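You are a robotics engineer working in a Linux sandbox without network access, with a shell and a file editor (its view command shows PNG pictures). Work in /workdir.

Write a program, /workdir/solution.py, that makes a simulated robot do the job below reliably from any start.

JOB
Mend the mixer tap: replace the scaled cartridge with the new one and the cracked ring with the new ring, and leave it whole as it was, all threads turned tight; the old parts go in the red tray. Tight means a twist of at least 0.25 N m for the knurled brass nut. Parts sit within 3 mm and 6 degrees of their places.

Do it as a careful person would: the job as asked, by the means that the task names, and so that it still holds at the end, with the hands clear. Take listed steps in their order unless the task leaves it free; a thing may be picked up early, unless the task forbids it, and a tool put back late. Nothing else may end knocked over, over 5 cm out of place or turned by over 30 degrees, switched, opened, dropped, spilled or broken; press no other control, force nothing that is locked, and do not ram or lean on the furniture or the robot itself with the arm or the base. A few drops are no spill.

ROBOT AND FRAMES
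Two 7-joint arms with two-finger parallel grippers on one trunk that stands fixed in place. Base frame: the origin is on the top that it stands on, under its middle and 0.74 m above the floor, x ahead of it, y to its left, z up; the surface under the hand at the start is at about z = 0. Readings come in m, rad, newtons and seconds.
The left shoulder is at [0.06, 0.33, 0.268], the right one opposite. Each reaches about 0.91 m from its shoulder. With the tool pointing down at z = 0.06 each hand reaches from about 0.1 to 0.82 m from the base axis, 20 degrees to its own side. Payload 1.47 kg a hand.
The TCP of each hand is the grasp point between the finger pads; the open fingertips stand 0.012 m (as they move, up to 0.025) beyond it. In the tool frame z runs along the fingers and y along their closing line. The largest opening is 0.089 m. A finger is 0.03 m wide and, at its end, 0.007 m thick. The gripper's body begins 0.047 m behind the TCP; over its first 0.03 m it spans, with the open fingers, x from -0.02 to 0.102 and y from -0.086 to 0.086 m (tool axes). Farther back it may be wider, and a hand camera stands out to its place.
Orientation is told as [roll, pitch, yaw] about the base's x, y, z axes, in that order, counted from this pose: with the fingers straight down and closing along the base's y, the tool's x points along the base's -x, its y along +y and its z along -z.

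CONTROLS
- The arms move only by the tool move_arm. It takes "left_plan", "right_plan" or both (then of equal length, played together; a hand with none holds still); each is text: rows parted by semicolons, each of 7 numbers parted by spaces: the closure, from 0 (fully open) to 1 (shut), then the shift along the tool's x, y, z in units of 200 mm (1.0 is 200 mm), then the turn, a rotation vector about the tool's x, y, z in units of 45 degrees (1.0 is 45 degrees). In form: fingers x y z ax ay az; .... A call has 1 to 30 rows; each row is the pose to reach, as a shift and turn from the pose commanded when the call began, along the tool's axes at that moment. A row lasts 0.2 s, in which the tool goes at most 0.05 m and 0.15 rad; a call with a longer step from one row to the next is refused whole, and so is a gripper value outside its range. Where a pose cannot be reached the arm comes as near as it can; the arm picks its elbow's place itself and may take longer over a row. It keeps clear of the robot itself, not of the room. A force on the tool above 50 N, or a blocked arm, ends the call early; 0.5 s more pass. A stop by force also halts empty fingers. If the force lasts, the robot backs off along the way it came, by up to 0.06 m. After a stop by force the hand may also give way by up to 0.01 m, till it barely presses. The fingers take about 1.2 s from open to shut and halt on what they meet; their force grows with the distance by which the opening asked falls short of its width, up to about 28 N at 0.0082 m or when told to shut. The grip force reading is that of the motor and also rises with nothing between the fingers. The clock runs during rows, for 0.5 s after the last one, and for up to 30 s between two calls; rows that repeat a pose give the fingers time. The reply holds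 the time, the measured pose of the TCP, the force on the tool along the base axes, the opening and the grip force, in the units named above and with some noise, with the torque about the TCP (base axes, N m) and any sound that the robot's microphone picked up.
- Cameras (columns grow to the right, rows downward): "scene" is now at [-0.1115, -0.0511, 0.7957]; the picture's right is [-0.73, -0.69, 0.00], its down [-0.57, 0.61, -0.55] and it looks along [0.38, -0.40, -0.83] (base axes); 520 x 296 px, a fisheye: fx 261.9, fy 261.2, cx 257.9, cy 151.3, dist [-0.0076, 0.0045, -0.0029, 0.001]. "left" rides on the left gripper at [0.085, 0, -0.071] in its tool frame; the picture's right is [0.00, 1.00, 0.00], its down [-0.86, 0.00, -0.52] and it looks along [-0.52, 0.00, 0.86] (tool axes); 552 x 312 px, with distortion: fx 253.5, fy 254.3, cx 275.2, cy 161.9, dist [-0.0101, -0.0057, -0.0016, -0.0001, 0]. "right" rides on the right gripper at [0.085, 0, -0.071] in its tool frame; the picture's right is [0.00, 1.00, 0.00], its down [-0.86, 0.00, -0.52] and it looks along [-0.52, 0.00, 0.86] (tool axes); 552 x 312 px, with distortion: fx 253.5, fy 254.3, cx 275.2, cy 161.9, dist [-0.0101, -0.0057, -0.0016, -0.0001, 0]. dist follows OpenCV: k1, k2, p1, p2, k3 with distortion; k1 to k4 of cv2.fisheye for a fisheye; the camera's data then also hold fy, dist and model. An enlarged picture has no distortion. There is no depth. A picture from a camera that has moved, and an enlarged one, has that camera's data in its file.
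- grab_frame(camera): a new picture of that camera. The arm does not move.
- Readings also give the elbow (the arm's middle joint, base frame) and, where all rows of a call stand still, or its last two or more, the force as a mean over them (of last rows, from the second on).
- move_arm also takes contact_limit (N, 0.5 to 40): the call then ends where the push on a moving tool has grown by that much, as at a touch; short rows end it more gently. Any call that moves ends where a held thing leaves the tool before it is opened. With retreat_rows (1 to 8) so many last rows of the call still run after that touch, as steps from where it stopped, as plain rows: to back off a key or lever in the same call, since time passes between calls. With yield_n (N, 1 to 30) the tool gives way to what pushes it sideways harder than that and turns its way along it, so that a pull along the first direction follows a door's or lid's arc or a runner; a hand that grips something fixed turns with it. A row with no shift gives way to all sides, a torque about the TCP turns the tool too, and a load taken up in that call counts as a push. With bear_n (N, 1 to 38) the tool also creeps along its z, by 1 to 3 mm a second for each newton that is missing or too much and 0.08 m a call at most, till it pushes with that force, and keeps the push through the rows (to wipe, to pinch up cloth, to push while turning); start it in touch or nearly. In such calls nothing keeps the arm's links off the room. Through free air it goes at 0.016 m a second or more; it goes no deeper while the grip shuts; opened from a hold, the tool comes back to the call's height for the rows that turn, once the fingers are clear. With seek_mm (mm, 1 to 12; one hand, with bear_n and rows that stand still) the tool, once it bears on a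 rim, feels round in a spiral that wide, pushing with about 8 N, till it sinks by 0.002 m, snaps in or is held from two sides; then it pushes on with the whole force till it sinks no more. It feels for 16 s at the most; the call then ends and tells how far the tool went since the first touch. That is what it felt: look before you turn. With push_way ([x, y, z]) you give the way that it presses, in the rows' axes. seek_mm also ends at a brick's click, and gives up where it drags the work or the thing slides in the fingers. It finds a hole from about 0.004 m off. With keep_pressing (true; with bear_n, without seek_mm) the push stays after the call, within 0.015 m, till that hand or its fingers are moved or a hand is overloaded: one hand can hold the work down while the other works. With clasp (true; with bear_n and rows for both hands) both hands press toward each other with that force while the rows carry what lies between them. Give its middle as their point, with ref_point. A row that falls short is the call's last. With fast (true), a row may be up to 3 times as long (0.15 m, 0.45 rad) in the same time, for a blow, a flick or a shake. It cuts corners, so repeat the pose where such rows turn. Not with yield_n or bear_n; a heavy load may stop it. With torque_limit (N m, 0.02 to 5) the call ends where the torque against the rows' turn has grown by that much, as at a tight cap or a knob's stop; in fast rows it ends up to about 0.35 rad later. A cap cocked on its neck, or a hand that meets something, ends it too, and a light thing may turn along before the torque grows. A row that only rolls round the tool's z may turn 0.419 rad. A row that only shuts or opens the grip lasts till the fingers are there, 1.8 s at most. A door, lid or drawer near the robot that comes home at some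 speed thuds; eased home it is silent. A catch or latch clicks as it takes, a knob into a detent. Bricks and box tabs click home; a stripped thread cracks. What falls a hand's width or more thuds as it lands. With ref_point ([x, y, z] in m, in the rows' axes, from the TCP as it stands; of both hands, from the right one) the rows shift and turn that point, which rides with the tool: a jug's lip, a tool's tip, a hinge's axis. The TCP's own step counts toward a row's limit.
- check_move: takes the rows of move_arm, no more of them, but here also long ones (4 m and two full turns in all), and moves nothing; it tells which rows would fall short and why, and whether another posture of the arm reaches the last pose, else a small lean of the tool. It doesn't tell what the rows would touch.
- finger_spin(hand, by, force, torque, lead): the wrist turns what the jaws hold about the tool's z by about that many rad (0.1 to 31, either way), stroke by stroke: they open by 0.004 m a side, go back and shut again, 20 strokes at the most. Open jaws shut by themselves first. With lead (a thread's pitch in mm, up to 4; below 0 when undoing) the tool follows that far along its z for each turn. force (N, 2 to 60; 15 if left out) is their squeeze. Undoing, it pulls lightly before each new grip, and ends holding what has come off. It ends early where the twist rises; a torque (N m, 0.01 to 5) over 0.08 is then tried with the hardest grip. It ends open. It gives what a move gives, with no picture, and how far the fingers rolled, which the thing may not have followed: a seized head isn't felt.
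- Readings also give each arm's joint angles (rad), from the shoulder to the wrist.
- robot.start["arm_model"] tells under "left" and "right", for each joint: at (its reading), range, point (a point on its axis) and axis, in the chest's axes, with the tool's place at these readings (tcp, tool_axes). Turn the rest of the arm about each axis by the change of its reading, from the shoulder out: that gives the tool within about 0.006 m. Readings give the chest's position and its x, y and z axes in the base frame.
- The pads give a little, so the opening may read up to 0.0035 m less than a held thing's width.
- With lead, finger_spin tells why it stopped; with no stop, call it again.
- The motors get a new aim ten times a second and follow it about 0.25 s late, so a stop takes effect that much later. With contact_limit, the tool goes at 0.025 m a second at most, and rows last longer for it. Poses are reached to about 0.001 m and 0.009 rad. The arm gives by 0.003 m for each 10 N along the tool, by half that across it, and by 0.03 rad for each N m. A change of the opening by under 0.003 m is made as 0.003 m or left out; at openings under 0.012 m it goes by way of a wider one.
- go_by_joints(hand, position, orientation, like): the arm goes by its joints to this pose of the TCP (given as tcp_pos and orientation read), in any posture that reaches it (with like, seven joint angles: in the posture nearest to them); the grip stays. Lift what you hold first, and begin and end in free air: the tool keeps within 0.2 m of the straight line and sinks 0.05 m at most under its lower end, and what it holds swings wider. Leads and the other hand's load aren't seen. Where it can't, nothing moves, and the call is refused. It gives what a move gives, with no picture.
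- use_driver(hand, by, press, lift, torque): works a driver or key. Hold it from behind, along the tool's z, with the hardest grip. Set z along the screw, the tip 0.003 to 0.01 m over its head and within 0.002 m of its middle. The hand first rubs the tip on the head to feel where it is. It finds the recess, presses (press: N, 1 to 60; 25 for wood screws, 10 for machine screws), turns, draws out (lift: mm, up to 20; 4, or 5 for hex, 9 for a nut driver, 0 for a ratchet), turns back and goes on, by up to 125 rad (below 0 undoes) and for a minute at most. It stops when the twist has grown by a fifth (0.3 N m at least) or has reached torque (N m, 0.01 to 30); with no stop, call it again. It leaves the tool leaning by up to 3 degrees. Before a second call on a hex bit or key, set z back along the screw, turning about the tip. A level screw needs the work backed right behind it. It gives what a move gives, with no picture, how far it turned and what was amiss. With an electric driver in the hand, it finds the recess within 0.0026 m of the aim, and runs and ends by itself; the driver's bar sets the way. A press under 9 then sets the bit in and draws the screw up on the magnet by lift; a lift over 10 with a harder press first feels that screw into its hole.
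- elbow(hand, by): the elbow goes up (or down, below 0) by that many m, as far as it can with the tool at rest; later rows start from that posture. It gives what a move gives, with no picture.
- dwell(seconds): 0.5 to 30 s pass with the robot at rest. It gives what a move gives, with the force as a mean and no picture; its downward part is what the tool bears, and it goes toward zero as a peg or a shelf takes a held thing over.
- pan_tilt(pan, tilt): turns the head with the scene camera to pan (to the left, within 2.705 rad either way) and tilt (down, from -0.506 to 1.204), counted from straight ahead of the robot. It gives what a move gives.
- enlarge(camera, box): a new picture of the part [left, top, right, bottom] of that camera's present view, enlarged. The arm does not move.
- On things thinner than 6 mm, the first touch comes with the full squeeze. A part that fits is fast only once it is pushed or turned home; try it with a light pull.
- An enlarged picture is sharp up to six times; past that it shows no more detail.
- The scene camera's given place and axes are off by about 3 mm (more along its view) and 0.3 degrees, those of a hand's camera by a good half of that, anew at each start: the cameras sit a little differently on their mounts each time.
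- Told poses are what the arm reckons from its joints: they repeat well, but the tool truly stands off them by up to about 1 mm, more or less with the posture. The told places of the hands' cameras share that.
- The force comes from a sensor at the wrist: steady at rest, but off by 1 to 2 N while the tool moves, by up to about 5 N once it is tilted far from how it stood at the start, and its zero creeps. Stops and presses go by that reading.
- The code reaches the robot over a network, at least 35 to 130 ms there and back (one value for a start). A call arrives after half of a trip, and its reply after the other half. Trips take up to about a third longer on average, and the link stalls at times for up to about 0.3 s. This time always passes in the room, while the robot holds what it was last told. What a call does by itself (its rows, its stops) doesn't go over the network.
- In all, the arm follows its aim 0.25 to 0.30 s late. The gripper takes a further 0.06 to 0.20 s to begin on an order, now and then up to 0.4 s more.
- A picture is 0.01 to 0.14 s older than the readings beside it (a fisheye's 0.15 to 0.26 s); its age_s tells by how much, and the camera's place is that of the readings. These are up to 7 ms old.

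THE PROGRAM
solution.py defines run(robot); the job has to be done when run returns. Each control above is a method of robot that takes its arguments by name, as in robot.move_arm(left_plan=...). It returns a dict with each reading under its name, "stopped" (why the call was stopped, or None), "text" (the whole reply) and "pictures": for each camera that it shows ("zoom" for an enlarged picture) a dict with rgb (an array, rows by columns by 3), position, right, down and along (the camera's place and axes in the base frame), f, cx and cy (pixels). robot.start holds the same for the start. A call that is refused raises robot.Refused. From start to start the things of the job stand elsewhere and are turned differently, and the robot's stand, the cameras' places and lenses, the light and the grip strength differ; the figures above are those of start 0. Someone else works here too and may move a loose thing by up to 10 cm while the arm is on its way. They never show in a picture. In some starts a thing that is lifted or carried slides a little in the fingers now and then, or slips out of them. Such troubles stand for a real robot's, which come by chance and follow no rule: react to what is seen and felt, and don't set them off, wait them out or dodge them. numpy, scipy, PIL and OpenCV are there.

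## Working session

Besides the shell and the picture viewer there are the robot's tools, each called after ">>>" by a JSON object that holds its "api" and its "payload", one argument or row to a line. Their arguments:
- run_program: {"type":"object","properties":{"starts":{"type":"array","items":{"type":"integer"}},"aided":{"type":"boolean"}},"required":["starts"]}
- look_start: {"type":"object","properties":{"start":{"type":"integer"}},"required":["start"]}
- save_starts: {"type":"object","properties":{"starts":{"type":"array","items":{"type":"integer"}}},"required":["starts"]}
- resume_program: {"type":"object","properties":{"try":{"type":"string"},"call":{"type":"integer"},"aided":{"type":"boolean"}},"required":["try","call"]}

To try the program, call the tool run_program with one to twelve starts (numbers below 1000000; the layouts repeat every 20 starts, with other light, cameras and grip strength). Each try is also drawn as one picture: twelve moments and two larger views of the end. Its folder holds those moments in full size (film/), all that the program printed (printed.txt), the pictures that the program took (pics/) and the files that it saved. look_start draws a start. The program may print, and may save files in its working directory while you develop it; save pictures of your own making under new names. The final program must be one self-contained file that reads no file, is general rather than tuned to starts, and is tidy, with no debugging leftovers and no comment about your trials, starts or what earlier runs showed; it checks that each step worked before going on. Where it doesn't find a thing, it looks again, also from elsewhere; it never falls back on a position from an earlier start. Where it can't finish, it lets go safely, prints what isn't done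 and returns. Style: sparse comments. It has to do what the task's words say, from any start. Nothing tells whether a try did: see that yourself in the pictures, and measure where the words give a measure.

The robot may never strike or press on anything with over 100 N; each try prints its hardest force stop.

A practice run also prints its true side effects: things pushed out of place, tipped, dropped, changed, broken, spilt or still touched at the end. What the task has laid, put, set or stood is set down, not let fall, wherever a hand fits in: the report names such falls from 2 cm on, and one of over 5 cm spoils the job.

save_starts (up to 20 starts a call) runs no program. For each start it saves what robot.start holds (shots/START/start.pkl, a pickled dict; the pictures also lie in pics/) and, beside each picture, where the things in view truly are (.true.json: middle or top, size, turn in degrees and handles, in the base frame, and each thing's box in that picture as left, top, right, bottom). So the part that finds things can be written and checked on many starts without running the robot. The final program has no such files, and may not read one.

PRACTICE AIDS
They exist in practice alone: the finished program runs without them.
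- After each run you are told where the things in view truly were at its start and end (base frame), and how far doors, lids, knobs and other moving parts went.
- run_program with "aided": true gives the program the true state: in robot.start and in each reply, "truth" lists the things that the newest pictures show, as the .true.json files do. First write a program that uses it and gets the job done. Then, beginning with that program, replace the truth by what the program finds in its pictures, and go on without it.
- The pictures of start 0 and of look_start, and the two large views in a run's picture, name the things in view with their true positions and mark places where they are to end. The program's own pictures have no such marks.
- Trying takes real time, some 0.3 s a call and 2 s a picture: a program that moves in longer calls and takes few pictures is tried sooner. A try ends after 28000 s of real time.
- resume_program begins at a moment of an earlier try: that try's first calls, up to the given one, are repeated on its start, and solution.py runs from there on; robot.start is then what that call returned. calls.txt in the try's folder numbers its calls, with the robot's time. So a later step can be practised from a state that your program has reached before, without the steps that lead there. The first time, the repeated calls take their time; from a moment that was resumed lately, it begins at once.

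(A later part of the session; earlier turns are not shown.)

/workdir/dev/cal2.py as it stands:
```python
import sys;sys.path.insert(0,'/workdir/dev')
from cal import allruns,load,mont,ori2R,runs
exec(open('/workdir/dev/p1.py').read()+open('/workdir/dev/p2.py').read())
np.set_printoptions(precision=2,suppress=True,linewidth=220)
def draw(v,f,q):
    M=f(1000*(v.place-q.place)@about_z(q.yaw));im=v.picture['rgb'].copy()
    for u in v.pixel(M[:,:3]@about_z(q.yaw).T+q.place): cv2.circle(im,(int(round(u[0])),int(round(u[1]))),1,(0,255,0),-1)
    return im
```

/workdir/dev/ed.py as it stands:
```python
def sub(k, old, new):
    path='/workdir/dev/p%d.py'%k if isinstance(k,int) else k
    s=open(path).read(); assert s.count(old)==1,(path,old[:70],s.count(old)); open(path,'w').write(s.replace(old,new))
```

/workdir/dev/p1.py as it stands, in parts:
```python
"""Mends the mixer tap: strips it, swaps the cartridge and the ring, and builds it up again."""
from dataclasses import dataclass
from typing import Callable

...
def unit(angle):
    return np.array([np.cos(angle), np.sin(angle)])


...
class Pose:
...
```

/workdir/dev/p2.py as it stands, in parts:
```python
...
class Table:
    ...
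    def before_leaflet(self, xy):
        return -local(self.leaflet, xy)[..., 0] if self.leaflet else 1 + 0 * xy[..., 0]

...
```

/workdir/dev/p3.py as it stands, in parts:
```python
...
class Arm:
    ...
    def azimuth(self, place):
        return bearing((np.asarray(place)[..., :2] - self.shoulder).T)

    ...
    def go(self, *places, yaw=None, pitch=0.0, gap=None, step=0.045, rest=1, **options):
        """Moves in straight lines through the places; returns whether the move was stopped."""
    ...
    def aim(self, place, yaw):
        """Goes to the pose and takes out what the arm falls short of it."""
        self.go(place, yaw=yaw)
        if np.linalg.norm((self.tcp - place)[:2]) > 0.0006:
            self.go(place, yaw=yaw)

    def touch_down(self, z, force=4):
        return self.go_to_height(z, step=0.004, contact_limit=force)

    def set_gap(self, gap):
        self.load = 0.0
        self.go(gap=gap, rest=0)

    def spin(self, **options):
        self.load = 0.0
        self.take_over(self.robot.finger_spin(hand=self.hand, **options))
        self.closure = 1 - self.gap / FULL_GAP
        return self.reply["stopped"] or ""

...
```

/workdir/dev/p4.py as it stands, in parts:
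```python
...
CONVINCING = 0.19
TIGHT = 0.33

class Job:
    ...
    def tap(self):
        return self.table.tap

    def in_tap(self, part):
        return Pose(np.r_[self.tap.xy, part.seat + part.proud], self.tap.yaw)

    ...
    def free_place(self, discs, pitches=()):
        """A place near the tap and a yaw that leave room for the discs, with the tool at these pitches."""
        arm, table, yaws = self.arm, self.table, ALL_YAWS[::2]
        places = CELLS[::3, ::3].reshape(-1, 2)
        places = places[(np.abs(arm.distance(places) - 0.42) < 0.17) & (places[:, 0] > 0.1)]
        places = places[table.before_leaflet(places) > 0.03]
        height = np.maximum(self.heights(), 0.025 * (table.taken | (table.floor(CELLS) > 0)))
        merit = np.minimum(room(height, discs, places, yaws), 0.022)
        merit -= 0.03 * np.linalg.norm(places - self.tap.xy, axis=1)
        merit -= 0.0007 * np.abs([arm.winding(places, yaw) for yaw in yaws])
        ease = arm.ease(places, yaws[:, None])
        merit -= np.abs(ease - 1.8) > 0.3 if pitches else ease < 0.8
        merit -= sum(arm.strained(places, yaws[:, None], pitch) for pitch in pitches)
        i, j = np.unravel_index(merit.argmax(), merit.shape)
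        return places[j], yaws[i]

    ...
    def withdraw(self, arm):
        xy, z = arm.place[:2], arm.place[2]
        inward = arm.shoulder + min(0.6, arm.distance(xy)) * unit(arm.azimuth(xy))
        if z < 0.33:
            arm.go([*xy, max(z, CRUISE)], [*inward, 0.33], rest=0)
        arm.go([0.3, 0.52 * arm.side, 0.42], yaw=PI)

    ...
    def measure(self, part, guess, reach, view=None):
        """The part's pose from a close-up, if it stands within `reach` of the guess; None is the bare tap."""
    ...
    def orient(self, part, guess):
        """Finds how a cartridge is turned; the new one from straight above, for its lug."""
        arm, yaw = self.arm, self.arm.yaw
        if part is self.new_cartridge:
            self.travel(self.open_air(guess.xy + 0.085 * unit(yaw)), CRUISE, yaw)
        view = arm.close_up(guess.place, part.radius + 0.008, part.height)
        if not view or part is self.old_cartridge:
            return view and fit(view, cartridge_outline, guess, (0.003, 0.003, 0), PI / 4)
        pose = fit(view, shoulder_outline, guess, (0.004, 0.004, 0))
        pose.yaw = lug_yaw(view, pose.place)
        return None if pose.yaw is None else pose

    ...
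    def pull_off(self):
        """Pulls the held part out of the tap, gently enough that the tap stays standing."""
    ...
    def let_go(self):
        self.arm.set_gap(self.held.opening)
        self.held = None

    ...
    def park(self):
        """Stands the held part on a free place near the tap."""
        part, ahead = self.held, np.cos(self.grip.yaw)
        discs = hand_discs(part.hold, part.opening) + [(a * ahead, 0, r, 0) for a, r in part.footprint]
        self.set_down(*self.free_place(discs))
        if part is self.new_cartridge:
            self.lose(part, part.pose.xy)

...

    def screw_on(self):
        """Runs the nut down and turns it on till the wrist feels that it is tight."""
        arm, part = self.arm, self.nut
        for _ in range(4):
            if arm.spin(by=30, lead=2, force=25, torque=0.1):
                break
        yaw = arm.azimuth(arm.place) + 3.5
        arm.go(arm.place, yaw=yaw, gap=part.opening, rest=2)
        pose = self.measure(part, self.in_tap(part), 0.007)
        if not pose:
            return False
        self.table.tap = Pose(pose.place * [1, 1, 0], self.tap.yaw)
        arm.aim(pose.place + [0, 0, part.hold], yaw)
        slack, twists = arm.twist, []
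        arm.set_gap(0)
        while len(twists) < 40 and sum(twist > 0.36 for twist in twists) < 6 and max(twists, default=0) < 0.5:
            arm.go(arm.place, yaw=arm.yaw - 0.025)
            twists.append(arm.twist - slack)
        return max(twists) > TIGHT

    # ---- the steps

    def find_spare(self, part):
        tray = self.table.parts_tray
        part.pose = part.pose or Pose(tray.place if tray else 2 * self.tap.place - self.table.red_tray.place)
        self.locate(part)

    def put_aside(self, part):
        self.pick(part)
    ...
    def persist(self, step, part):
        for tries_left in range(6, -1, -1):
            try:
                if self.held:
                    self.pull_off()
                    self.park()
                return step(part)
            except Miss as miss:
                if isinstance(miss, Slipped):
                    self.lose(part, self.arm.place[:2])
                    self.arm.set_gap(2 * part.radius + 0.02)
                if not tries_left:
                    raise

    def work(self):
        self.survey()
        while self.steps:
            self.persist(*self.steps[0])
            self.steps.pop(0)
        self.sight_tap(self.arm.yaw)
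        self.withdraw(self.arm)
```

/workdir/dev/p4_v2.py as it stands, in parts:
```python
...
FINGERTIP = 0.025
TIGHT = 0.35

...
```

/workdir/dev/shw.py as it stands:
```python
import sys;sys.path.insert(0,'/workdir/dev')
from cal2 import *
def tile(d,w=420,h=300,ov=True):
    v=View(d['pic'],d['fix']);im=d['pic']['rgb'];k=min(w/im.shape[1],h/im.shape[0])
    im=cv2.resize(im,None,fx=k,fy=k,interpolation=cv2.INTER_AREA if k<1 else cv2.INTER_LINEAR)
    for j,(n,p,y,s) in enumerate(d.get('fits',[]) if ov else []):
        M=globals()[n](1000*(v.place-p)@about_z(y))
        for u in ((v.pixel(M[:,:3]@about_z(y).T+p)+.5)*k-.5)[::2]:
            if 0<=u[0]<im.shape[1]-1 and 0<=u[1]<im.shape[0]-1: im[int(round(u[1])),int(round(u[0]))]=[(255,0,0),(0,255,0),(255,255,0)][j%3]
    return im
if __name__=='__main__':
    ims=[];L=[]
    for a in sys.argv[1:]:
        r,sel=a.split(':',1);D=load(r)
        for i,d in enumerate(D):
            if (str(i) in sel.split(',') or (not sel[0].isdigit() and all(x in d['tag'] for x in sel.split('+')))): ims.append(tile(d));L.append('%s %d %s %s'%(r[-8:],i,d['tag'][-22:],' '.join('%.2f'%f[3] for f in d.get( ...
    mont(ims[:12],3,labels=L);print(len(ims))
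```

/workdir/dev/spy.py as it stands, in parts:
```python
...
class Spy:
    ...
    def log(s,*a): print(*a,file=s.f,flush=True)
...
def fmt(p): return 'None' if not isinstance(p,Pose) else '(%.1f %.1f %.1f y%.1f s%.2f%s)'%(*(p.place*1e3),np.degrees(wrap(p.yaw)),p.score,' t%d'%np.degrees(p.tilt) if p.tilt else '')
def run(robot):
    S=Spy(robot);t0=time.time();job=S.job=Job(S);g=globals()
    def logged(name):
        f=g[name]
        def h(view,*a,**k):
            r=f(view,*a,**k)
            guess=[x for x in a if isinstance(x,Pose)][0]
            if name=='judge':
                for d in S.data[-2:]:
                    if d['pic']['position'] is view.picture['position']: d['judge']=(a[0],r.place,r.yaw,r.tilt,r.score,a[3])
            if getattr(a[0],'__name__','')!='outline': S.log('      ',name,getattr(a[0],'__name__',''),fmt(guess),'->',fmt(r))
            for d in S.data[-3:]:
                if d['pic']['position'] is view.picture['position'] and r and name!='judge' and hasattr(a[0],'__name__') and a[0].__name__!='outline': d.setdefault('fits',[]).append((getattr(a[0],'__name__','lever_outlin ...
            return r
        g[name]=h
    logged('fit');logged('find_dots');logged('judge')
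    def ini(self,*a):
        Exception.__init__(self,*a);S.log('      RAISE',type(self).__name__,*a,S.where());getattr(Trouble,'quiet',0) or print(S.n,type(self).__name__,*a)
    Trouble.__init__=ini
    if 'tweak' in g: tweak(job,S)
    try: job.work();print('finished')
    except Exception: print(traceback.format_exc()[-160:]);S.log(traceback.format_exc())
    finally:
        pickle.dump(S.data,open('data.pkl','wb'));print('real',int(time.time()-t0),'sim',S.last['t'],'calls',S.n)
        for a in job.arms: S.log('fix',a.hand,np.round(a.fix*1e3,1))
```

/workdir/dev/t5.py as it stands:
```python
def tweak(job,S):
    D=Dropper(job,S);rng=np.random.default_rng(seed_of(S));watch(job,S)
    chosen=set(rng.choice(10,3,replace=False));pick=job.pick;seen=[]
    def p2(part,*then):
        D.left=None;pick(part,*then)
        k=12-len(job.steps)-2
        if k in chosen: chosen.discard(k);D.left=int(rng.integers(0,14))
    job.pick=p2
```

```bash
cd /workdir && python3 dev/shw.py 023_start20:orient 023_start23:orient 023_start21:orient; dev/lg 023_start23 340 361 170 | grep -v "sight_tap"
```

```text
9
340 606.5 screw_on:nut r [.2764,-.2106,.1265] y-2.897 F [-4.3,5.0,.8] M [.1,-.03,.05] g .0461 27
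 TRUTH nut [.277,-.21,.111] 150.0 0 [.098,.124]
341 607.5 screw_on:nut r [.2764,-.2106,.1265] y-2.925 F [-4.1,4.8,.8] M [.04,-.05,.06] g .0461 27
342 608.6 screw_on:nut r [.2763,-.2105,.1265] y-2.949 F [-4.2,3.9,1.1] M [.08,-.04,.05] g .0461 27
 TRUTH nut [.277,-.21,.111] 147.0 0 [.098,.124]
343 609.6 screw_on:nut r [.2763,-.2105,.1264] y-2.976 F [-4.2,3.9,.9] M [.07,-.1,.04] g .0461 27
344 610.7 screw_on:nut r [.2763,-.2105,.1264] y-3.0 F [-4.1,4.7,.9] M [.07,-.02,.04] g .0461 26
 TRUTH nut [.277,-.21,.111] 144.0 0 [.098,.124]
345 611.7 screw_on:nut r [.2764,-.2104,.1264] y-3.028 F [-4.3,4.9,.8] M [.06,-.04,.03] g .0461 28
346 612.8 screw_on:nut r [.2763,-.2104,.1264] y-3.051 F [-4.5,4.9,1.1] M [.06,-.09,-.04] g .0461 27
 TRUTH nut [.277,-.21,.111] 141.0 0 [.098,.124]
347 613.9 screw_on:nut r [.2763,-.2104,.1264] y-3.074 F [-4.4,4.8,1.0] M [.12,-.06,.05] g .0461 27
348 614.9 screw_on:nut r [.2763,-.2104,.1264] y-3.1 F [-4.0,4.5,.8] M [.07,-.05,.02] g .0461 27
 TRUTH nut [.277,-.21,.111] 139.0 0 [.098,.124]
349 616.0 screw_on:nut r [.2763,-.2103,.1264] y-3.123 F [-4.0,3.8,1.2] M [.11,-.06,.04] g .0461 27
 TRUTH nut [.277,-.21,.111] 137.0 0 [.098,.124]
350 617.1 screw_on:nut r [.2764,-.2103,.1264] y3.138 F [-4.0,4.2,1.1] M [.04,-.04,.05] g .0461 27
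351 618.1 screw_on:nut r [.2763,-.2103,.1264] y3.107 F [-3.8,4.7,1.0] M [.06,.1,.04] g .0461 27
 TRUTH new ring [.277,-.21,.116] 146.0 0 [.112,.12]
 TRUTH nut [.277,-.21,.111] 134.0 0 [.098,.124]
352 619.2 screw_on:nut r [.2763,-.2102,.1264] y3.082 F [-4.4,4.7,.8] M [.09,-.02,.05] g .0461 27
353 620.2 screw_on:nut r [.2764,-.2102,.1264] y3.056 F [-4.4,4.8,1.0] M [.12,-.06,.04] g .0461 28
 TRUTH nut [.277,-.21,.111] 131.0 0 [.098,.124]
354 621.3 screw_on:nut r [.2764,-.2102,.1264] y3.039 F [-4.2,4.4,1.1] M [.12,-.06,.03] g .0461 27
355 622.4 screw_on:nut r [.2765,-.2101,.1263] y3.013 F [-3.8,4.0,.9] M [.1,-.02,.03] g .0461 28
 TRUTH nut [.277,-.21,.111] 129.0 0 [.098,.124]
356 624.1 nut/let_go r [.2765,-.2101,.1262] y3.011 F [-.2,-.9,.5] M [.12,-.05,.0] g .068 0
357 625.3 feel_for:nut/travel r [.2771,-.2121,.164] y3.002 F [-.4,-.5,.4] M [.07,-.07,.0] g .0684 0
358 626.8 feel_for:nut r [.2771,-.212,.164] y3.002 F [-.4,-.8,.6] M [.11,-.06,-.01] g .0256 0
359 628.8 feel_for:nut r {'cl': 4} [.2769,-.2116,.1488] y3.002 F [-.8,-.8,1.7] M [.11,-.06,.0] g .0256 0 CONTACT7
360 629.6 feel_for:nut r [.2766,-.2118,.1683] y3.002 F [-.4,-.4,.7] M [.06,-.05,.0] g .0256 0
 RAISE Miss the nut is not home nut
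```

View /workdir/pics/m.png

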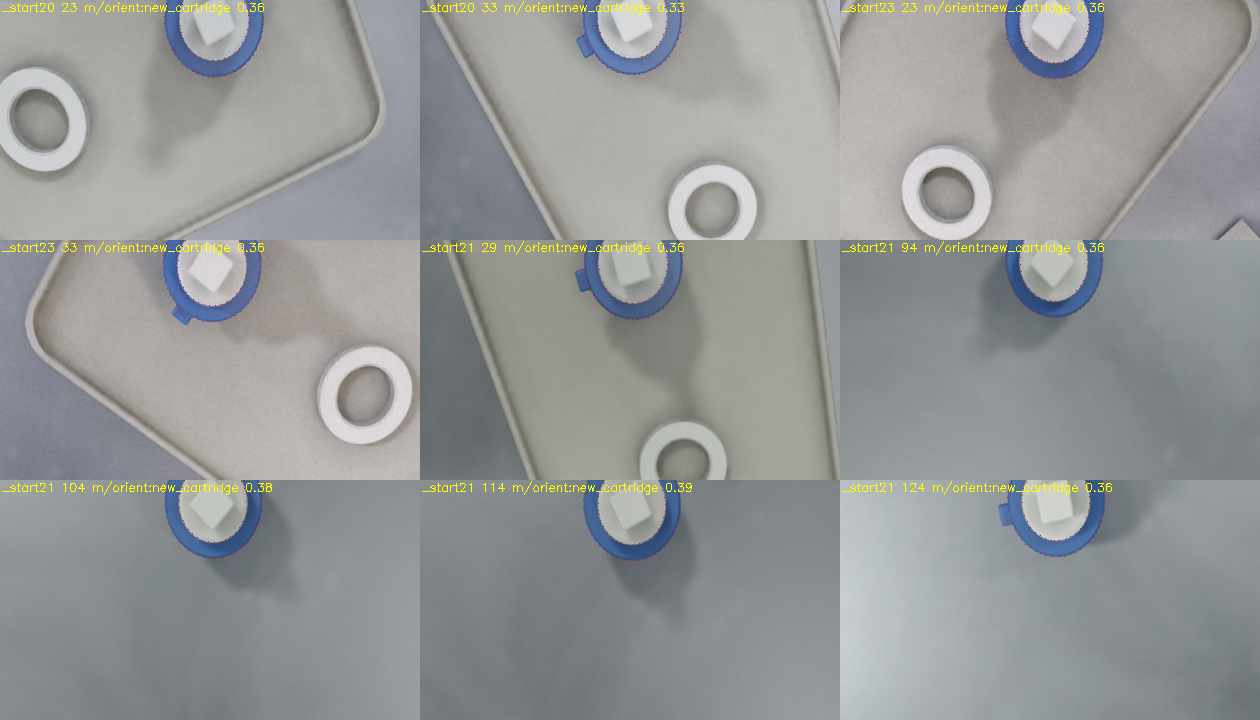

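```bash
cd /workdir && dev/lg 023_start23 308 318 230 | grep -v "sight_tap"; grep -h "screw_on.*finger_spin" runs/01[5-9]*/log.txt runs/023*/log.txt | sed 's/.*\] \[.* F/F/; s/stopped: the twist at the wrist rose to the torque asked for/TW/; s/F.*fingers rolled://' | awk '{printf "%s/%s %s| ", $1,$3,$4}'
```

```text
308 490.2 offer:nut r [.277,-.2106,.1773] y2.14 F [-.4,.0,-.5] M [-.01,-.07,.0] g .0457 27
 TRUTH nut [.277,-.211,.162] 116.0 0 [.149,.175]
309 493.7 offer:nut r {'cl': 4} [.2781,-.2108,.1325] y2.14 F [-.3,-.1,.4] M [.03,-.01,.03] g .0454 26 CONTACT14
 TRUTH nut [.278,-.211,.117] 113.0 0 [.104,.13]
310 571.0 screw_on:nut r finger_spin {'by': 30,'lead': 2,'force': 25,'torque': .1} [.2774,-.2104,.1268] y1.339 F [-.5,-.5,.7] M [.08,-.09,.0] g .068 0 fingers rolled: 17.541 strokes: 8 stopped: the twist at the wrist rose to the t
 TRUTH new cartridge [.276,-.209,.111] -132.0 1 [.078,.144]
 TRUTH new ring [.278,-.21,.116] 142.0 0 [.112,.12]
 TRUTH nut [.277,-.21,.111] -175.0 0 [.098,.124]
311 575.7 screw_on:nut r [.2775,-.2103,.1266] y-2.279 F [-.3,-.5,.5] M [.07,-.06,.0] g .068 0
312 576.8 screw_on:nut r [.2776,-.2104,.1267] y-2.283 F [-.3,-.5,.5] M [.07,-.05,.0] g .068 0
 fit nut (278.0 -210.8 98.0 y-132.3 s0.00) -> (276.8 -211.0 98.0 y-132.3 s0.29)
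314 578.0 screw_on:nut r [.2767,-.211,.1264] y-2.283 F [-.2,-.6,.4] M [.08,-.03,-.01] g .068 0
315 580.0 screw_on:nut r [.2768,-.211,.1265] y-2.283 F [-.3,-.4,.7] M [.06,-.04,-.03] g .0461 27
316 581.0 screw_on:nut r [.2768,-.211,.1265] y-2.301 F [-1.9,-1.2,3.3] M [.12,-.03,.0] g .0461 27
317 582.1 screw_on:nut r [.2767,-.211,.1264] y-2.326 F [-1.8,-.9,3.4] M [.06,-.08,.04] g .0461 27
 TRUTH nut [.277,-.21,.111] -177.0 0 [.098,.124]
318 583.1 screw_on:nut r [.2767,-.211,.1264] y-2.355 F [-1.9,-.2,3.5] M [.07,-.01,-.02] g .0461 27
 TRUTH nut [.277,-.21,.111] -179.0 0 [.098,.124]
16.581/6 | 2.164/3 TW| 17.453/7 | 2.321/3 TW| 18.326/7 | 0.175/2 TW| 16.947/6 | 1.693/3 TW| 17.802/7 | 0.698/2 TW| 18.815/8 TW| 19.373/7 | 1.92/3 TW| 17.977/6 | 0.733/2 TW| 17.279/7 | 1.466/3 TW| 18.466/8 TW| 18.675/8 TW| 20.246/7 | 0.017/2 TW| 18.5/7 | 0.175/2 TW| 17.802/6 | 0.698/2 TW| 16.93/6 | 1.466/3 TW| 15.533/6 | 3.176/4 TW| 18.326/7 | 0.471/2 TW| 17.279/6 | 1.518/4 TW| 16.93/6 | 1.885/3 TW| 17.541/8 TW| 18.5/7 | 0.192/2 TW| 
```

```bash
cd /workdir && python3 - <<'E'
import sys;sys.path.insert(0,'/workdir/dev')
from ed import sub
sub(4,"guess.xy + 0.085 * unit(yaw)","guess.xy + 0.07 * unit(yaw)")
sub(4,"        places = places[table.before_leaflet(places) > 0.03]\n","        places = places[(table.before_leaflet(places) > 0.03) & (np.linalg.norm(places - self.tap.xy, axis=1) < 0.38)]\n")
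s=open('/workdir/dev/p4.py').read()
a=s.index('    def screw_on');b=s.index('    # ---- the steps')
s=s[:a]+'''    def screw_on(self):
        return any(self.arm.spin(by=30, lead=2, force=25, torque=0.1) and self.tighten() for _ in range(5))

    def tighten(self):
        """Turns the nut on in small steps; returns whether the wrist has felt that it is tight."""
        arm, part = self.arm, self.nut
        yaw = arm.azimuth(arm.place) + 3.5
        arm.go(arm.place, yaw=yaw, gap=part.opening, rest=2)
        pose = self.measure(part, self.in_tap(part), 0.007)
        if not pose:
            return False
        self.table.tap = Pose(pose.place * [1, 1, 0], self.tap.yaw)
        arm.aim(pose.place + [0, 0, part.hold], yaw)
        slack, twists = arm.twist, [0.0]
        arm.set_gap(0)
        while len(twists) < 40 and sum(twist > TIGHT for twist in twists) < 6 and max(twists) < 0.5:
            arm.go(arm.place, yaw=arm.yaw - (0.025 if max(twists) > 0.12 else 0.05))
            twists.append(arm.twist - slack)
        return sorted(twists)[-2] > TIGHT

'''+s[b:]
s=s.replace('TIGHT = 0.33','TIGHT = 0.35')
s=s.replace('''            except Miss as miss:
''','''            except (Miss, self.robot.Refused) as miss:
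''')
s+='''
    def give_up(self):
        """Puts down what is held, where it is if there is no better way, and takes the hand away."""
        def put_away():
            self.pull_off()
            self.park()

        def put_straight_down():
            self.arm.touch_down(0.02)
            self.let_go()

        for way in (put_away, put_straight_down):
            with suppress(Trouble, self.robot.Refused):
                if self.held:
                    way()
        with suppress(Trouble, self.robot.Refused):
            if self.arm:
                self.withdraw(self.arm)
'''
open('/workdir/dev/p4.py','w').write(s)
sub(1,'from dataclasses import dataclass\n','from contextlib import suppress\nfrom dataclasses import dataclass\n')
open('/workdir/dev/p5.py','w').write('''

def run(robot):
    job = Job(robot)
    try:
        job.work()
    except (Trouble, robot.Refused) as trouble:
        job.give_up()
        left = [f"{step.__name__.replace('_', ' ')} ({part.name})" for step, part in job.steps]
        print(f"Stopped: {trouble}. Not done: {', '.join(left) or 'the last look'}.")
    else:
        print("The tap is mended, and the old parts are in the red tray.")
''')
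sub('/workdir/dev/spy.py',"    except Exception: print(traceback.format_exc()[-160:]);S.log(traceback.format_exc())","    except Trouble: job.give_up();print('gave up')\n    except Exception: print(traceback.format_exc()[-360:]);S.log(traceback.format_exc())")
E
dev/mk dev/dropper.py dev/t5.py
```

```text
(no output)
```

>>> {"api": "run_program", "payload": {
  "starts": [24,25,26,27,28,29],
  "aided": true
}}

```text
start 24: the program ran to its end; ended at 662 s after 371 calls; force stops 0; side effects: none; picture: runs/024_start24/film.png
truly, at the start (base frame, m): mixer tap body middle [0.23, -0.192, 0.054], turned -116.0 degrees; new cartridge middle [0.261, 0.148, 0.037], turned -86.0 degrees; new ring middle [0.268, 0.078, 0.008], turned -86.0 degrees; chrome cover middle [0.257, -0.137, 0.113], turned -116.0 degrees; chrome lever middle [0.242, -0.168, 0.147], turned -116.0 degrees; leaflet middle [0.473, -0.22, 0.133], turned -85.0 degrees; red tray middle [0.247, -0.453, 0.013], turned -101.0 degrees; parts tray middle [0.265, 0.113, 0.006], turned -86.0 degrees
truly, at the end (base frame, m): mixer tap body middle [0.23, -0.192, 0.054], turned -116.0 degrees; new cartridge middle [0.261, 0.148, 0.037], turned -86.0 degrees; new ring middle [0.268, 0.078, 0.008], turned -86.0 degrees; knurled brass nut middle [0.308, -0.025, 0.013], turned -54.0 degrees; chrome cover middle [0.116, 0.131, 0.018], turned 0.0 degrees; chrome lever middle [0.111, 0.065, 0.014], turned 149.0 degrees; scaled cartridge middle [0.309, -0.289, 0.014], turned -180.0 degrees; cracked ring middle [0.244, -0.456, 0.008], turned -101.0 degrees; scrap tray top [0.247, -0.453, 0.004], turned -101.0 degrees; red towel middle [0.349, 0.49, 0.023], its own corners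 [[0.388, 0.52, 0.006], [0.394, 0.607, 0.015], [0.361, 0.477, 0.056], [0.271, 0.373, 0.001]], 20% lying open; red tray middle [0.247, -0.453, 0.013], turned -101.0 degrees
144 Slipped it slipped out of the fingers
154   found cracked ring in 9: rel[95 54] y0 t0 s0.50 | true rel[95 53] y-161 t0 z16
176   found cracked ring in 9: rel[116 113] y0 t0 s0.52 | true rel[116 112] y140 t0 z0
184 Miss the fingers did not get the cracked ring
195   found cracked ring in 11: rel[163 156] y0 t0 s0.51 | true rel[163 156] y140 t0 z0
234 Slipped it slipped out of the fingers
249   found scaled cartridge in 14: rel[121 118] y158 t90 s0.40 | true rel[122 117] y69 t90 z-8
278   found scaled cartridge in 15: rel[115 110] y-88 t90 s0.24 | true rel[114 111] y180 t90 z-8
304   found scaled cartridge in 15: rel[114 111] y-89 t90 s0.23 | true rel[113 113] y180 t90 z-8
330   found scaled cartridge in 15: rel[114 112] y-88 t90 s0.22 | true rel[114 112] y-179 t90 z-8
356   found scaled cartridge in 15: rel[115 111] y-89 t90 s0.23 | true rel[114 112] y179 t90 z-8
367 Trouble the scaled cartridge cannot be stood up
gave up
real 773 sim 662.2 calls 369

start 25: the program ran to its end; ended at 236 s after 138 calls; force stops 0; side effects: none; picture: runs/024_start25/film.png
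truly, at the start (base frame, m): mixer tap body middle [0.26, 0.007, 0.054], turned -74.0 degrees; new cartridge middle [0.387, 0.334, 0.037], turned -67.0 degrees; new ring middle [0.416, 0.27, 0.008], turned -67.0 degrees; chrome cover middle [0.243, 0.067, 0.113], turned -74.0 degrees; chrome lever middle [0.253, 0.033, 0.147], turned -74.0 degrees; scrap tray top [0.363, -0.3, 0.004], turned -99.0 degrees; parts tray middle [0.402, 0.303, 0.006], turned -67.0 degrees; leaflet middle [0.572, -0.102, 0.133], turned -86.0 degrees; red tray middle [0.363, -0.3, 0.013], turned -99.0 degrees
truly, at the end (base frame, m): mixer tap body middle [0.26, 0.01, 0.054], turned -74.0 degrees; new cartridge middle [0.387, 0.334, 0.037], turned -67.0 degrees; new ring middle [0.416, 0.27, 0.008], turned -67.0 degrees; knurled brass nut middle [0.082, -0.003, 0.013], turned 153.0 degrees; chrome cover middle [0.188, -0.12, 0.018], turned -105.0 degrees; chrome lever middle [0.314, 0.162, 0.014], turned -60.0 degrees; scaled cartridge middle [0.242, 0.069, 0.111], turned -74.0 degrees; cracked ring middle [0.243, 0.069, 0.116], turned -74.0 degrees; scrap tray top [0.363, -0.3, 0.004], turned -99.0 degrees
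128 Slipped it slipped out of the fingers
130 Miss the left hand cannot reach [ 0.12 -0.13  0.2 ]
  lost nut rel[  23 -174] y153 t180 z0
131 Miss the left hand cannot reach [ 0.12 -0.13  0.2 ]
  lost nut rel[  23 -174] y153 t180 z0
132 Miss the left hand cannot reach [ 0.12 -0.13  0.2 ]
  lost nut rel[  23 -174] y153 t180 z0
133 Miss the left hand cannot reach [ 0.12 -0.13  0.2 ]
  lost nut rel[  23 -174] y153 t180 z0
134 Miss the left hand cannot reach [ 0.12 -0.13  0.2 ]
  lost nut rel[  23 -174] y153 t180 z0
135 Miss the left hand cannot reach [ 0.12 -0.13  0.2 ]
  lost nut rel[  23 -174] y153 t180 z0
gave up
real 297 sim 236.1 calls 137

start 26: the program ran to its end; ended at 162 s after 114 calls; force stops 0; side effects: none; picture: runs/024_start26/film.png
truly, at the start (base frame, m): mixer tap body middle [0.255, -0.184, 0.054], turned -94.0 degrees; new cartridge middle [0.244, 0.088, 0.037], turned -97.0 degrees; new ring middle [0.237, 0.018, 0.008], turned -97.0 degrees; chrome cover middle [0.26, -0.122, 0.113], turned -94.0 degrees; chrome lever middle [0.257, -0.157, 0.147], turned -94.0 degrees; scrap tray top [0.271, -0.569, 0.004], turned -95.0 degrees; leaflet middle [0.459, -0.196, 0.133], turned -87.0 degrees; red tray middle [0.271, -0.569, 0.013], turned -95.0 degrees; parts tray middle [0.241, 0.053, 0.006], turned -97.0 degrees
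truly, at the end (base frame, m): mixer tap body middle [0.254, -0.185, 0.054], turned -94.0 degrees; new cartridge middle [0.239, 0.1, 0.037], turned -102.0 degrees; new ring middle [0.264, 0.014, 0.008], turned 131.0 degrees; chrome cover middle [0.259, -0.123, 0.113], turned -94.0 degrees; chrome lever middle [0.137, 0.096, 0.014], turned -20.0 degrees; scaled cartridge middle [0.257, -0.123, 0.111], turned -94.0 degrees; scrap tray top [0.271, -0.569, 0.004], turned -95.0 degrees; red towel middle [0.349, 0.44, 0.023], its own corners [[0.388, 0.47, 0.006], [0.394, 0.557, 0.015], [0.361, 0.427, 0.056], [0.271, 0.323, 0.001]], 20% lying open; red tray middle [0.271, -0.569, 0.013], turned -95.0 degrees
65 Slipped it slipped out of the fingers
73   found lever in 7: rel[-207   17] y-160 t0 s1.00 | true rel[-191  -11] y-154 t18 z-17
91 Miss the right hand cannot reach [0.1  0.11 0.23]
  lost lever rel[-209 -138] y-20 t0 z0
95 Miss the right hand cannot reach [0.1  0.11 0.24]
  lost lever rel[-209 -138] y-20 t0 z0
99 Miss the right hand cannot reach [0.1  0.11 0.24]
  lost lever rel[-209 -138] y-20 t0 z0
103 Miss the right hand cannot reach [0.1  0.11 0.24]
  lost lever rel[-209 -138] y-20 t0 z0
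107 Miss the right hand cannot reach [0.1  0.11 0.23]
  lost lever rel[-209 -138] y-20 t0 z0
111 Miss the right hand cannot reach [0.1  0.11 0.23]
  lost lever rel[-209 -138] y-20 t0 z0
gave up
real 179 sim 162.4 calls 113

start 27: the program ran to its end; ended at 1067 s after 603 calls; force stops 0; side effects: none; picture: runs/024_start27/film.png
truly, at the start (base frame, m): mixer tap body middle [0.3, -0.299, 0.054], turned -100.0 degrees; new cartridge middle [0.346, 0.019, 0.037], turned -99.0 degrees; new ring middle [0.337, -0.051, 0.008], turned -99.0 degrees; chrome cover middle [0.311, -0.238, 0.113], turned -100.0 degrees; chrome lever middle [0.305, -0.272, 0.147], turned -100.0 degrees; scrap tray top [0.401, -0.558, 0.004], turned -107.0 degrees; red tray middle [0.401, -0.558, 0.013], turned -107.0 degrees; leaflet middle [0.56, -0.166, 0.133], turned -99.0 degrees; parts tray middle [0.342, -0.016, 0.006], turned -99.0 degrees
truly, at the end (base frame, m): 
84 Slipped it slipped out of the fingers
266   found cover in 181: rel[-115   13] y43 t90 s0.23 | true rel[-118    9] y-47 t90 z-11
296   found cover in 17: rel[381   0] y59 t90 s0.35 | true rel[381   1] y-30 t90 z-11
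322   found cover in 13: rel[372 -14] y0 t0 s0.56 | true rel[371 -14] y-98 t0 z0
374 Slipped it slipped out of the fingers
520 Slipped it slipped out of the fingers
533   found nut in 12: rel[-192  -72] y0 t180 s0.60 | true rel[-192  -72] y70 t180 z0
565   found nut in 13: rel[-362  -80] y0 t180 s0.65 | true rel[-362  -80] y162 t180 z0
591   found nut in 13: rel[-352 -227] y0 t180 s0.62 | true rel[-300 -159] y-121 t91 z61
592 Miss the right hand cannot reach [0.18 0.17 0.2 ]
593 Miss the right hand cannot reach [0.14 0.14 0.2 ]
  lost nut rel[-300 -159] y-121 t91 z61
594 Miss the right hand cannot reach [0.14 0.14 0.2 ]
  lost nut rel[-300 -159] y-121 t91 z61
595 Miss the right hand cannot reach [0.14 0.14 0.2 ]
  lost nut rel[-300 -159] y-121 t91 z61
596 Miss the right hand cannot reach [0.14 0.14 0.2 ]
  lost nut rel[-300 -159] y-121 t91 z61
597 Miss the right hand cannot reach [0.14 0.14 0.2 ]
  lost nut rel[-300 -159] y-121 t91 z61
gave up
real 1363 sim 1067.0 calls 600

start 28: the program ran to its end; ended at 713 s after 406 calls; force stops 0; side effects: none; picture: runs/024_start28/film.png
truly, at the start (base frame, m): mixer tap body middle [0.386, 0.046, 0.054], turned -56.0 degrees; new cartridge middle [0.424, 0.314, 0.037], turned -72.0 degrees; new ring middle [0.446, 0.248, 0.008], turned -72.0 degrees; chrome cover middle [0.351, 0.097, 0.113], turned -56.0 degrees; chrome lever middle [0.371, 0.068, 0.147], turned -56.0 degrees; scrap tray top [0.445, -0.238, 0.004], turned -97.0 degrees; red tray middle [0.445, -0.238, 0.013], turned -97.0 degrees; leaflet middle [0.641, -0.03, 0.133], turned -92.0 degrees; parts tray middle [0.436, 0.281, 0.006], turned -72.0 degrees
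truly, at the end (base frame, m): mixer tap body middle [0.377, 0.053, 0.054], turned -54.0 degrees; new cartridge middle [0.34, 0.102, 0.111], turned -55.0 degrees; chrome cover middle [0.341, 0.103, 0.113], turned -98.0 degrees; chrome lever middle [0.362, 0.075, 0.147], turned -53.0 degrees; scaled cartridge middle [0.438, -0.281, 0.037], turned -120.0 degrees; cracked ring middle [0.445, -0.235, 0.008], turned 150.0 degrees; scrap tray top [0.445, -0.238, 0.004], turned -97.0 degrees
85 Slipped it slipped out of the fingers
98   found cover in 12: rel[-165   39] y0 t0 s0.32 | true rel[-164   40] y-24 t0 z0
186 Slipped it slipped out of the fingers
337 Slipped it slipped out of the fingers
350   found cover in 12: rel[-120   31] y0 t0 s0.39 | true rel[-119   31] y-41 t0 z0
finished
real 893 sim 713.4 calls 403

start 29: the program ran to its end; ended at 427 s after 191 calls; force stops 0; side effects: none; picture: runs/024_start29/film.png
truly, at the start (base frame, m): mixer tap body middle [0.266, 0.007, 0.054], turned -142.0 degrees; new cartridge middle [0.344, 0.312, 0.037], turned -101.0 degrees; new ring middle [0.333, 0.243, 0.008], turned -101.0 degrees; chrome cover middle [0.315, 0.046, 0.113], turned -142.0 degrees; chrome lever middle [0.287, 0.024, 0.147], turned -142.0 degrees; scrap tray top [0.381, -0.269, 0.004], turned -90.0 degrees; red tray middle [0.381, -0.269, 0.013], turned -90.0 degrees; leaflet middle [0.567, 0.07, 0.133], turned -86.0 degrees; parts tray middle [0.339, 0.277, 0.006], turned -101.0 degrees
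truly, at the end (base frame, m): mixer tap body middle [0.266, 0.008, 0.054], turned -141.0 degrees; new cartridge middle [0.344, 0.312, 0.037], turned -101.0 degrees; new ring middle [0.333, 0.243, 0.008], turned -101.0 degrees; chrome cover middle [0.314, 0.047, 0.113], turned -141.0 degrees; chrome lever middle [0.285, -0.06, 0.017], turned -178.0 degrees; scaled cartridge middle [0.313, 0.048, 0.111], turned -141.0 degrees; scrap tray top [0.381, -0.269, 0.004], turned -90.0 degrees; red towel middle [0.448, 0.641, 0.023], its own corners [[0.488, 0.67, 0.006], [0.494, 0.758, 0.015], [0.461, 0.627, 0.056], [0.37, 0.523, 0.001]], 20% lying open
67 Slipped it slipped out of the fingers
75   found lever in 7: rel[60 86] y-177 t0 s1.00 | true rel[89 65] y-178 t5 z-1
99   found lever in 7: rel[60 86] y-177 t0 s1.00 | true rel[89 65] y-178 t5 z-1
123   found lever in 7: rel[60 86] y-177 t0 s1.00 | true rel[89 65] y-178 t5 z-1
147   found lever in 7: rel[60 86] y-177 t0 s1.00 | true rel[89 65] y-178 t5 z-1
171   found lever in 7: rel[60 86] y-177 t0 s1.00 | true rel[89 65] y-178 t5 z-1
188 Trouble the lever cannot be stood up
gave up
real 376 sim 427.2 calls 190
```

```bash
cd /workdir && F='s/discard[:a-z_]*\/pick[:a-z_]*\///; s/put_aside[:a-z_]*\/pick[:a-z_]*\///; s/locate\///; s/:[a-z_]*//'; L(){ awk -v a=$2 -v b=$3 '/^[0-9]/{n=$1} n>=a && n<=b' runs/$1/log.txt | grep -v "^[0-9]* pic" | grep -v judge | sed "$F"'; s/, /,/g; s/\b0\.\([0-9]\)/.\1/g; s/ M \[[^]]*\]//; s/stopped in row \([0-9]*\) ([a-z]* hand): the force on the tool changed.*/CONTACT\1/; s/{.contact_limit.*}/cl/; s/   */ /g' | cut -c1-150; }; declare -f L > /tmp/L.sh; echo "F='$F'" >> /tmp/L.sh; L 024_start24 155 167; echo ...; L 024_start24 177 184; echo ...;  L 024_start24 250 264; echo ...; L 024_start24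 279 289; echo; L 024_start29 76 92
```

```text
155 258.8 rescue/travel r [.2632,-.2448,.2001] [.002,.002,2.62] F [.3,-.2,.4] g .0539 0
156 260.3 rescue/travel r [.2639,-.2451,.2603] [.002,.002,2.621] F [.2,-.1,.5] g .0539 0
157 261.3 rescue r [.2639,-.2451,.2602] [.002,.002,2.621] F [.2,-.1,.2] g .0539 0
158 271.3 rescue r cl [.2635,-.2443,.0426] [.002,.002,2.621] F [.5,-.2,.7] g .0539 0
159 272.9 rescue r [.2636,-.2443,.0426] [.002,.002,2.621] F [.3,.0,.9] g .0339 28
160 274.6 rescue r [.2634,-.2461,.2598] [-.004,.002,2.614] F [.4,-.2,.5] g .0339 28
 TRUTH cracked ring [.264,-.246,.237] -161.0 0 [.233,.241]
161 276.9 rescue/travel r [.3089,-.2887,.2594] [.002,-.005,1.571] F [.2,-.1,.3] g .0339 28
 TRUTH cracked ring [.308,-.289,.237] 139.0 0 [.233,.241]
162 278.1 rescue/travel r [.3077,-.2876,.2593] [.002,-.005,1.573] F [.3,-.3,.3] g .0339 28
163 279.7 rescue r [.3075,-.2886,.0899] [-.002,-.002,1.573] F [.3,-.2,.6] g .0339 28
 TRUTH cracked ring [.307,-.289,.068] 139.0 0 [.063,.072]
164 283.9 rescue r cl [.3087,-.2884,.0261] [-.002,-.002,1.573] F [-.1,-.4,1.3] g .0339 28 CONTACT18
 TRUTH cracked ring [.308,-.289,.004] 140.0 0 [.0,.008]
165 285.1 rescue r [.3087,-.2884,.0261] [-.002,-.002,1.573] F [.3,-.2,.7] g .0536 0
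166 287.0 rescue r [.308,-.2882,.1267] [-.004,-.002,1.573] F [.4,-.5,.2] g .0536 0
167 288.2 rescue r [.3077,-.2886,.2598] [-.004,-.002,1.573] F [.4,-.2,.5] g .0536 0
...
177 302.3 travel r [.3085,-.2897,.2004] [.005,-.004,1.998] F [.3,-.3,.5] g .0496 0
178 305.1 travel r [.3087,-.2891,.1997] [-.003,.002,.524] F [.4,.0,.3] g .0496 0
179 306.5 travel r [.3089,-.289,.115] [-.002,.002,.524] F [.3,-.3,.6] g .0496 0
 fit ring_outline (308.9 -289.2 .0 y0.0 s0.52) -> (308.4 -288.0 .0 y0.0 s0.42)
181 308.4 reach_round/travel r [.3084,-.2885,.0433] [-.002,.002,.522] F [.3,-.3,.5] g .0496 0
 TRUTH cracked ring [.327,-.35,.004] 140.0 0 [.0,.008]
182 310.2 reach_round r cl [.3085,-.2878,.0261] [-.002,.002,.522] F [.3,-.1,.3] g .0496 0
 fit ring_outline (308.4 -288.0 .0 y0.0 s0.42) -> (307.4 -290.9 .0 y0.0 s0.01)
184 311.1 discard/pick r [.3086,-.2878,.0262] [-.002,.002,.522] F [.3,.0,.3] g .0496 0
 RAISE Miss the fingers did not get the cracked ring discard/pick
...
250 409.8 rescue/travel r [.3095,-.2966,.2002] [.0,-.001,-.36] F [.4,-.3,.6] g .058 0
251 411.2 rescue/travel r [.3097,-.2959,.2599] [.0,-.002,-.363] F [.4,-.4,.3] g .058 0
252 412.2 rescue r [.3097,-.2959,.2597] [.0,.0,-.372] F [.5,-.3,.5] g .058 0
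253 422.4 rescue r cl [.3098,-.297,.0261] [.0,-.002,-.372] F [.6,-.2,.4] g .058 0
254 424.0 rescue r [.3099,-.297,.0261] [.0,-.002,-.372] F [.9,-.2,1.6] g .0299 28
255 426.0 rescue r [.3099,-.2964,.2597] [.0,-.002,-.372] F [.4,-.1,.1] g .0299 28
 TRUTH scaled cartridge [.309,-.297,.247] 69.0 90 [.225,.27]
256 430.6 rescue/travel r [.3093,-.2913,.2596] [.002,-.004,-2.999] F [.3,-.1,.4] g .0299 28
 TRUTH scaled cartridge [.309,-.291,.247] -82.0 90 [.225,.27]
257 433.8 rescue/travel r [.308,-.2881,.2603] [.0,-.001,1.576] F [.4,-.2,.0] g .0299 28
 TRUTH scaled cartridge [.309,-.288,.248] -180.0 90 [.226,.271]
258 435.0 rescue/travel r [.3079,-.288,.2599] [.0,-.002,1.568] F [.6,-.5,.1] g .0299 27
 TRUTH scaled cartridge [.309,-.288,.248] 180.0 90 [.225,.27]
259 436.6 rescue r [.307,-.2881,.0895] [.0,-.002,1.569] F [.4,-.2,-.1] g .0299 28
 TRUTH scaled cartridge [.308,-.288,.077] 180.0 90 [.055,.1]
260 440.9 rescue r cl [.308,-.2878,.0262] [.0,-.002,1.567] F [.4,-.1,1.0] g .0299 28 CONTACT19
 TRUTH scaled cartridge [.309,-.288,.014] 180.0 90 [-.008,.036]
261 442.3 rescue r [.308,-.2878,.0262] [.0,-.003,1.567] F [.6,-.2,.6] g .0577 0
 TRUTH scaled cartridge [.307,-.288,.014] 180.0 90 [-.008,.036]
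262 444.1 rescue r [.3083,-.2885,.1263] [.0,-.003,1.567] F [.7,-.2,.5] g .0577 0
263 445.3 rescue r [.3081,-.2878,.2594] [-.002,-.002,1.567] F [.6,-.2,.5] g .0577 0
264 448.7 search/travel r [.3085,-.2877,.2594] [-.002,-.001,-2.972] F [.4,-.4,.4] g .0884 0
...
279 472.5 rescue/travel r [.306,-.2881,.2599] [.0,-.002,-1.557] F [.8,-.3,.5] g .0577 0
280 473.6 rescue r [.306,-.2881,.2599] [.0,-.002,-1.548] F [.5,-.3,.6] g .0577 0
281 483.8 rescue r cl [.3052,-.2877,.0257] [-.002,-.002,-1.548] F [.5,-.1,.8] g .0577 0
282 485.4 rescue r [.3052,-.2876,.0258] [-.002,-.002,-1.548] F [.6,-.1,1.4] g .0313 28
 TRUTH scaled cartridge [.305,-.288,.014] -179.0 90 [-.008,.036]
283 487.3 rescue r [.3051,-.2879,.2603] [-.002,-.002,-1.548] F [.5,-.3,.6] g .0313 27
 TRUTH scaled cartridge [.305,-.289,.248] -179.0 90 [.226,.27]
284 488.5 rescue/travel r [.3081,-.2883,.2601] [-.002,-.002,-1.574] F [.7,-.3,.2] g .0313 27
 TRUTH scaled cartridge [.308,-.289,.248] 179.0 90 [.226,.27]
285 490.1 rescue r [.3081,-.2876,.0897] [.0,.003,-1.574] F [.3,-.1,.3] g .0313 28
 TRUTH scaled cartridge [.308,-.288,.078] 179.0 90 [.056,.1]
286 494.5 rescue r cl [.3089,-.2872,.0259] [.0,.003,-1.574] F [.3,-.3,1.5] g .0313 28 CONTACT19
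 TRUTH scaled cartridge [.309,-.288,.014] 180.0 90 [-.008,.036]
287 495.9 rescue r [.3089,-.2872,.0258] [.0,.003,-1.574] F [.4,-.3,.7] g .0577 0
288 497.7 rescue r [.308,-.2874,.1264] [.002,.003,-1.574] F [.6,-.4,.8] g .0577 0
289 499.1 rescue r [.3088,-.2874,.2597] [.002,.003,-1.573] F [.6,-.3,.5] g .0577 0

76 100.6 rescue/travel l [.3197,-.0579,.2003] [-.002,.002,-3.101] F [-.2,.1,.1] g .058 0
77 102.0 rescue/travel l [.3204,-.0588,.2599] [-.002,.002,-3.098] F [-.2,.1,.0] g .058 0
78 103.0 rescue l [.3204,-.0588,.2598] [-.002,.002,-3.098] F [.0,.1,.2] g .058 0
79 112.9 rescue l cl [.3192,-.0581,.0372] [-.005,.002,-3.098] F [-.7,.2,1.4] g .058 0 CONTACT24
80 114.7 rescue l [.3215,-.0574,.2605] [-.002,.003,-3.098] F [-.2,.2,.0] g .058 0
81 119.2 rescue/travel l [.3202,-.0582,.2595] [.003,.007,.564] F [-.2,.5,.3] g .058 0
82 120.6 rescue/travel l [.3204,-.059,.2603] [-.002,.002,.049] F [-.6,.2,.0] g .058 0
83 121.8 rescue/travel l [.3207,-.0587,.2603] [-.002,.002,.052] F [-.3,.1,.1] g .058 0
84 122.8 rescue l [.3208,-.0587,.2602] [-.002,.002,.043] F [-.4,.2,.0] g .058 0
85 132.6 rescue l cl [.3203,-.0584,.0374] [.002,.002,.044] F [.0,.4,1.6] g .058 0 CONTACT24
86 134.4 rescue l [.3198,-.057,.2603] [-.002,.0,.044] F [-.2,.5,.3] g .058 0
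87 139.0 rescue/travel l [.3546,-.0564,.2601] [-.002,.0,2.66] F [-.1,.0,.3] g .058 0
88 140.4 rescue/travel l [.3625,-.0553,.2599] [-.002,.002,-3.091] F [-.1,.0,.1] g .058 0
89 141.6 rescue/travel l [.3623,-.0554,.2598] [-.002,.0,-3.093] F [.0,.0,.1] g .058 0
90 143.4 rescue l [.3629,-.0556,.2598] [.009,-.651,-3.107] F [-.4,.2,.5] g .058 0
91 153.7 rescue l cl [.3266,-.0588,.039] [.009,-.649,-3.107] F [.4,-.7,1.0] g .0577 0 CONTACT25
92 155.7 rescue l [.3626,-.0563,.2602] [.009,-.649,-3.107] F [-.4,.2,.1] g .058 0
```

```bash
cd /workdir && . /tmp/L.sh; L 024_start27 534 552 | sed 's/fit_on\///; s/knurled brass //' | grep -v "travel r"; echo ...; L 024_start27 566 592 | sed 's/fit_on\///; s/knurled brass //'| grep -v "travel r"; python3 dev/shw.py 024_start27:$(grep -E "^(57[5-9]|58[0-9]|59[0-1]) pic" runs/024_start27/log.txt | awk '{printf "%s,",$3}')
```

```text
536 929.0 rescue r [.2418,.0037,.2602] [-.003,-.651,-1.043] F [-.1,.0,.3] g .066 0
537 939.5 rescue r cl [.2609,-.0288,.0354] [.0,-.649,-1.046] F [-.3,-.6,2.0] g .066 0 CONTACT26
538 941.5 rescue r [.2421,.0044,.2595] [-.003,-.649,-1.044] F [-.3,.2,.1] g .066 0
542 952.2 rescue r [.2663,.0047,.2601] [.0,.648,1.569] F [-.3,.3,.5] g .066 0
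543 962.8 rescue r cl [.2659,-.0371,.0297] [.002,.648,1.571] F [-.3,.1,.5] g .066 0
544 968.4 rescue r [.2656,-.0365,.0312] [-.004,.644,1.569] F [.3,-.2,3.5] g .0488 28
 TRUTH parts tray [.349,-.022,.005] -95.0 0 [.0,.011]
545 970.4 rescue r [.2654,-.0176,.2593] [.002,.648,1.573] F [-.5,.0,-2.4] g .0488 28
 TRUTH nut [.264,-.018,.241] 71.0 180 [.228,.254]
 TRUTH parts tray [.348,-.003,.233] -95.0 0 [.227,.239]
 TRUTH nut [.284,.13,.241] 162.0 180 [.228,.254]
 TRUTH parts tray [.269,.215,.233] -5.0 0 [.227,.239]
 TRUTH nut [.283,.13,.241] 162.0 179 [.228,.254]
 TRUTH parts tray [.27,.214,.233] -6.0 1 [.226,.239]
548 976.2 rescue r [.2841,.1324,.0888] [.002,.649,-3.138] F [-.2,.3,-1.9] g .0488 28
 TRUTH nut [.284,.131,.071] 162.0 179 [.057,.084]
 TRUTH parts tray [.271,.215,.063] -6.0 0 [.056,.069]
549 980.3 rescue r cl [.2837,.1337,.0313] [-.004,.651,3.141] F [-.4,.4,-.2] g .0488 28 CONTACT17
 TRUTH nut [.284,.132,.013] 162.0 180 [.0,.026]
 TRUTH parts tray [.271,.217,.005] -6.0 0 [.0,.011]
550 981.5 rescue r [.2829,.1332,.0312] [-.004,.649,3.141] F [-.2,.5,.3] g .066 0
551 983.3 rescue r [.2224,.1323,.1109] [-.005,.651,-3.142] F [-.1,.2,.1] g .066 0
552 984.8 rescue r [.2233,.1322,.2604] [-.005,.649,3.142] F [-.3,-.1,.3] g .066 0
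...
568 1006.4 rescue r [.3318,.1309,.2608] [.0,-.644,3.14] F [-.5,.4,.0] g .066 0
569 1017.0 rescue r cl [.2891,.1314,.0297] [.0,-.644,3.14] F [-.3,.4,.0] g .066 0
570 1022.6 rescue r [.2891,.1317,.0313] [-.003,-.649,3.14] F [.5,1.1,2.8] g .0488 28
 TRUTH nut [.283,.13,.013] 162.0 180 [.0,.026]
 TRUTH parts tray [.271,.215,.005] -7.0 0 [.0,.011]
571 1024.6 rescue r [.3106,.1307,.2586] [.002,-.649,3.14] F [-.5,.2,-2.8] g .0488 28
 TRUTH nut [.304,.129,.24] 162.0 180 [.227,.254]
 TRUTH parts tray [.291,.214,.232] -6.0 0 [.226,.238]
 TRUTH nut [.219,.069,.241] -47.0 180 [.228,.254]
 TRUTH parts tray [.188,-.01,.233] 144.0 0 [.227,.239]
574 1033.8 rescue r [.2113,.0726,.0938] [-.007,.934,-.531] F [-2.8,-.8,7.8] g .0485 28
 TRUTH nut [.196,.083,.093] -121.0 90 [.061,.124]
 TRUTH parts tray [.152,.013,.079] 151.0 75 [.0,.158]
575 1034.8 rescue r cl [.2117,.0726,.0928] [-.002,.925,-.527] F [-.7,.5,-1.3] g .0485 28 CONTACT2
 TRUTH nut [.196,.083,.093] -121.0 91 [.061,.125]
 TRUTH parts tray [.151,.014,.079] 153.0 74 [.0,.159]
576 1036.0 rescue r [.2118,.0723,.0938] [-.003,.925,-.529] F [-.7,.2,-.3] g .0655 0
577 1037.8 rescue r [.2814,.0316,.1542] [-.002,.925,-.529] F [-.6,.3,.0] g .0655 0
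578 1039.1 rescue r [.2805,.0324,.2605] [.0,.92,-.522] F [-.3,.1,-.1] g .0655 0
 591 found nut in 13 rel[-352 -227] y0 t180 s0.62 | true rel[-300 -159] y-121 t91 z61
 RAISE Miss the right hand cannot reach [.18 .17 .2 ] rescue/travel
9
```

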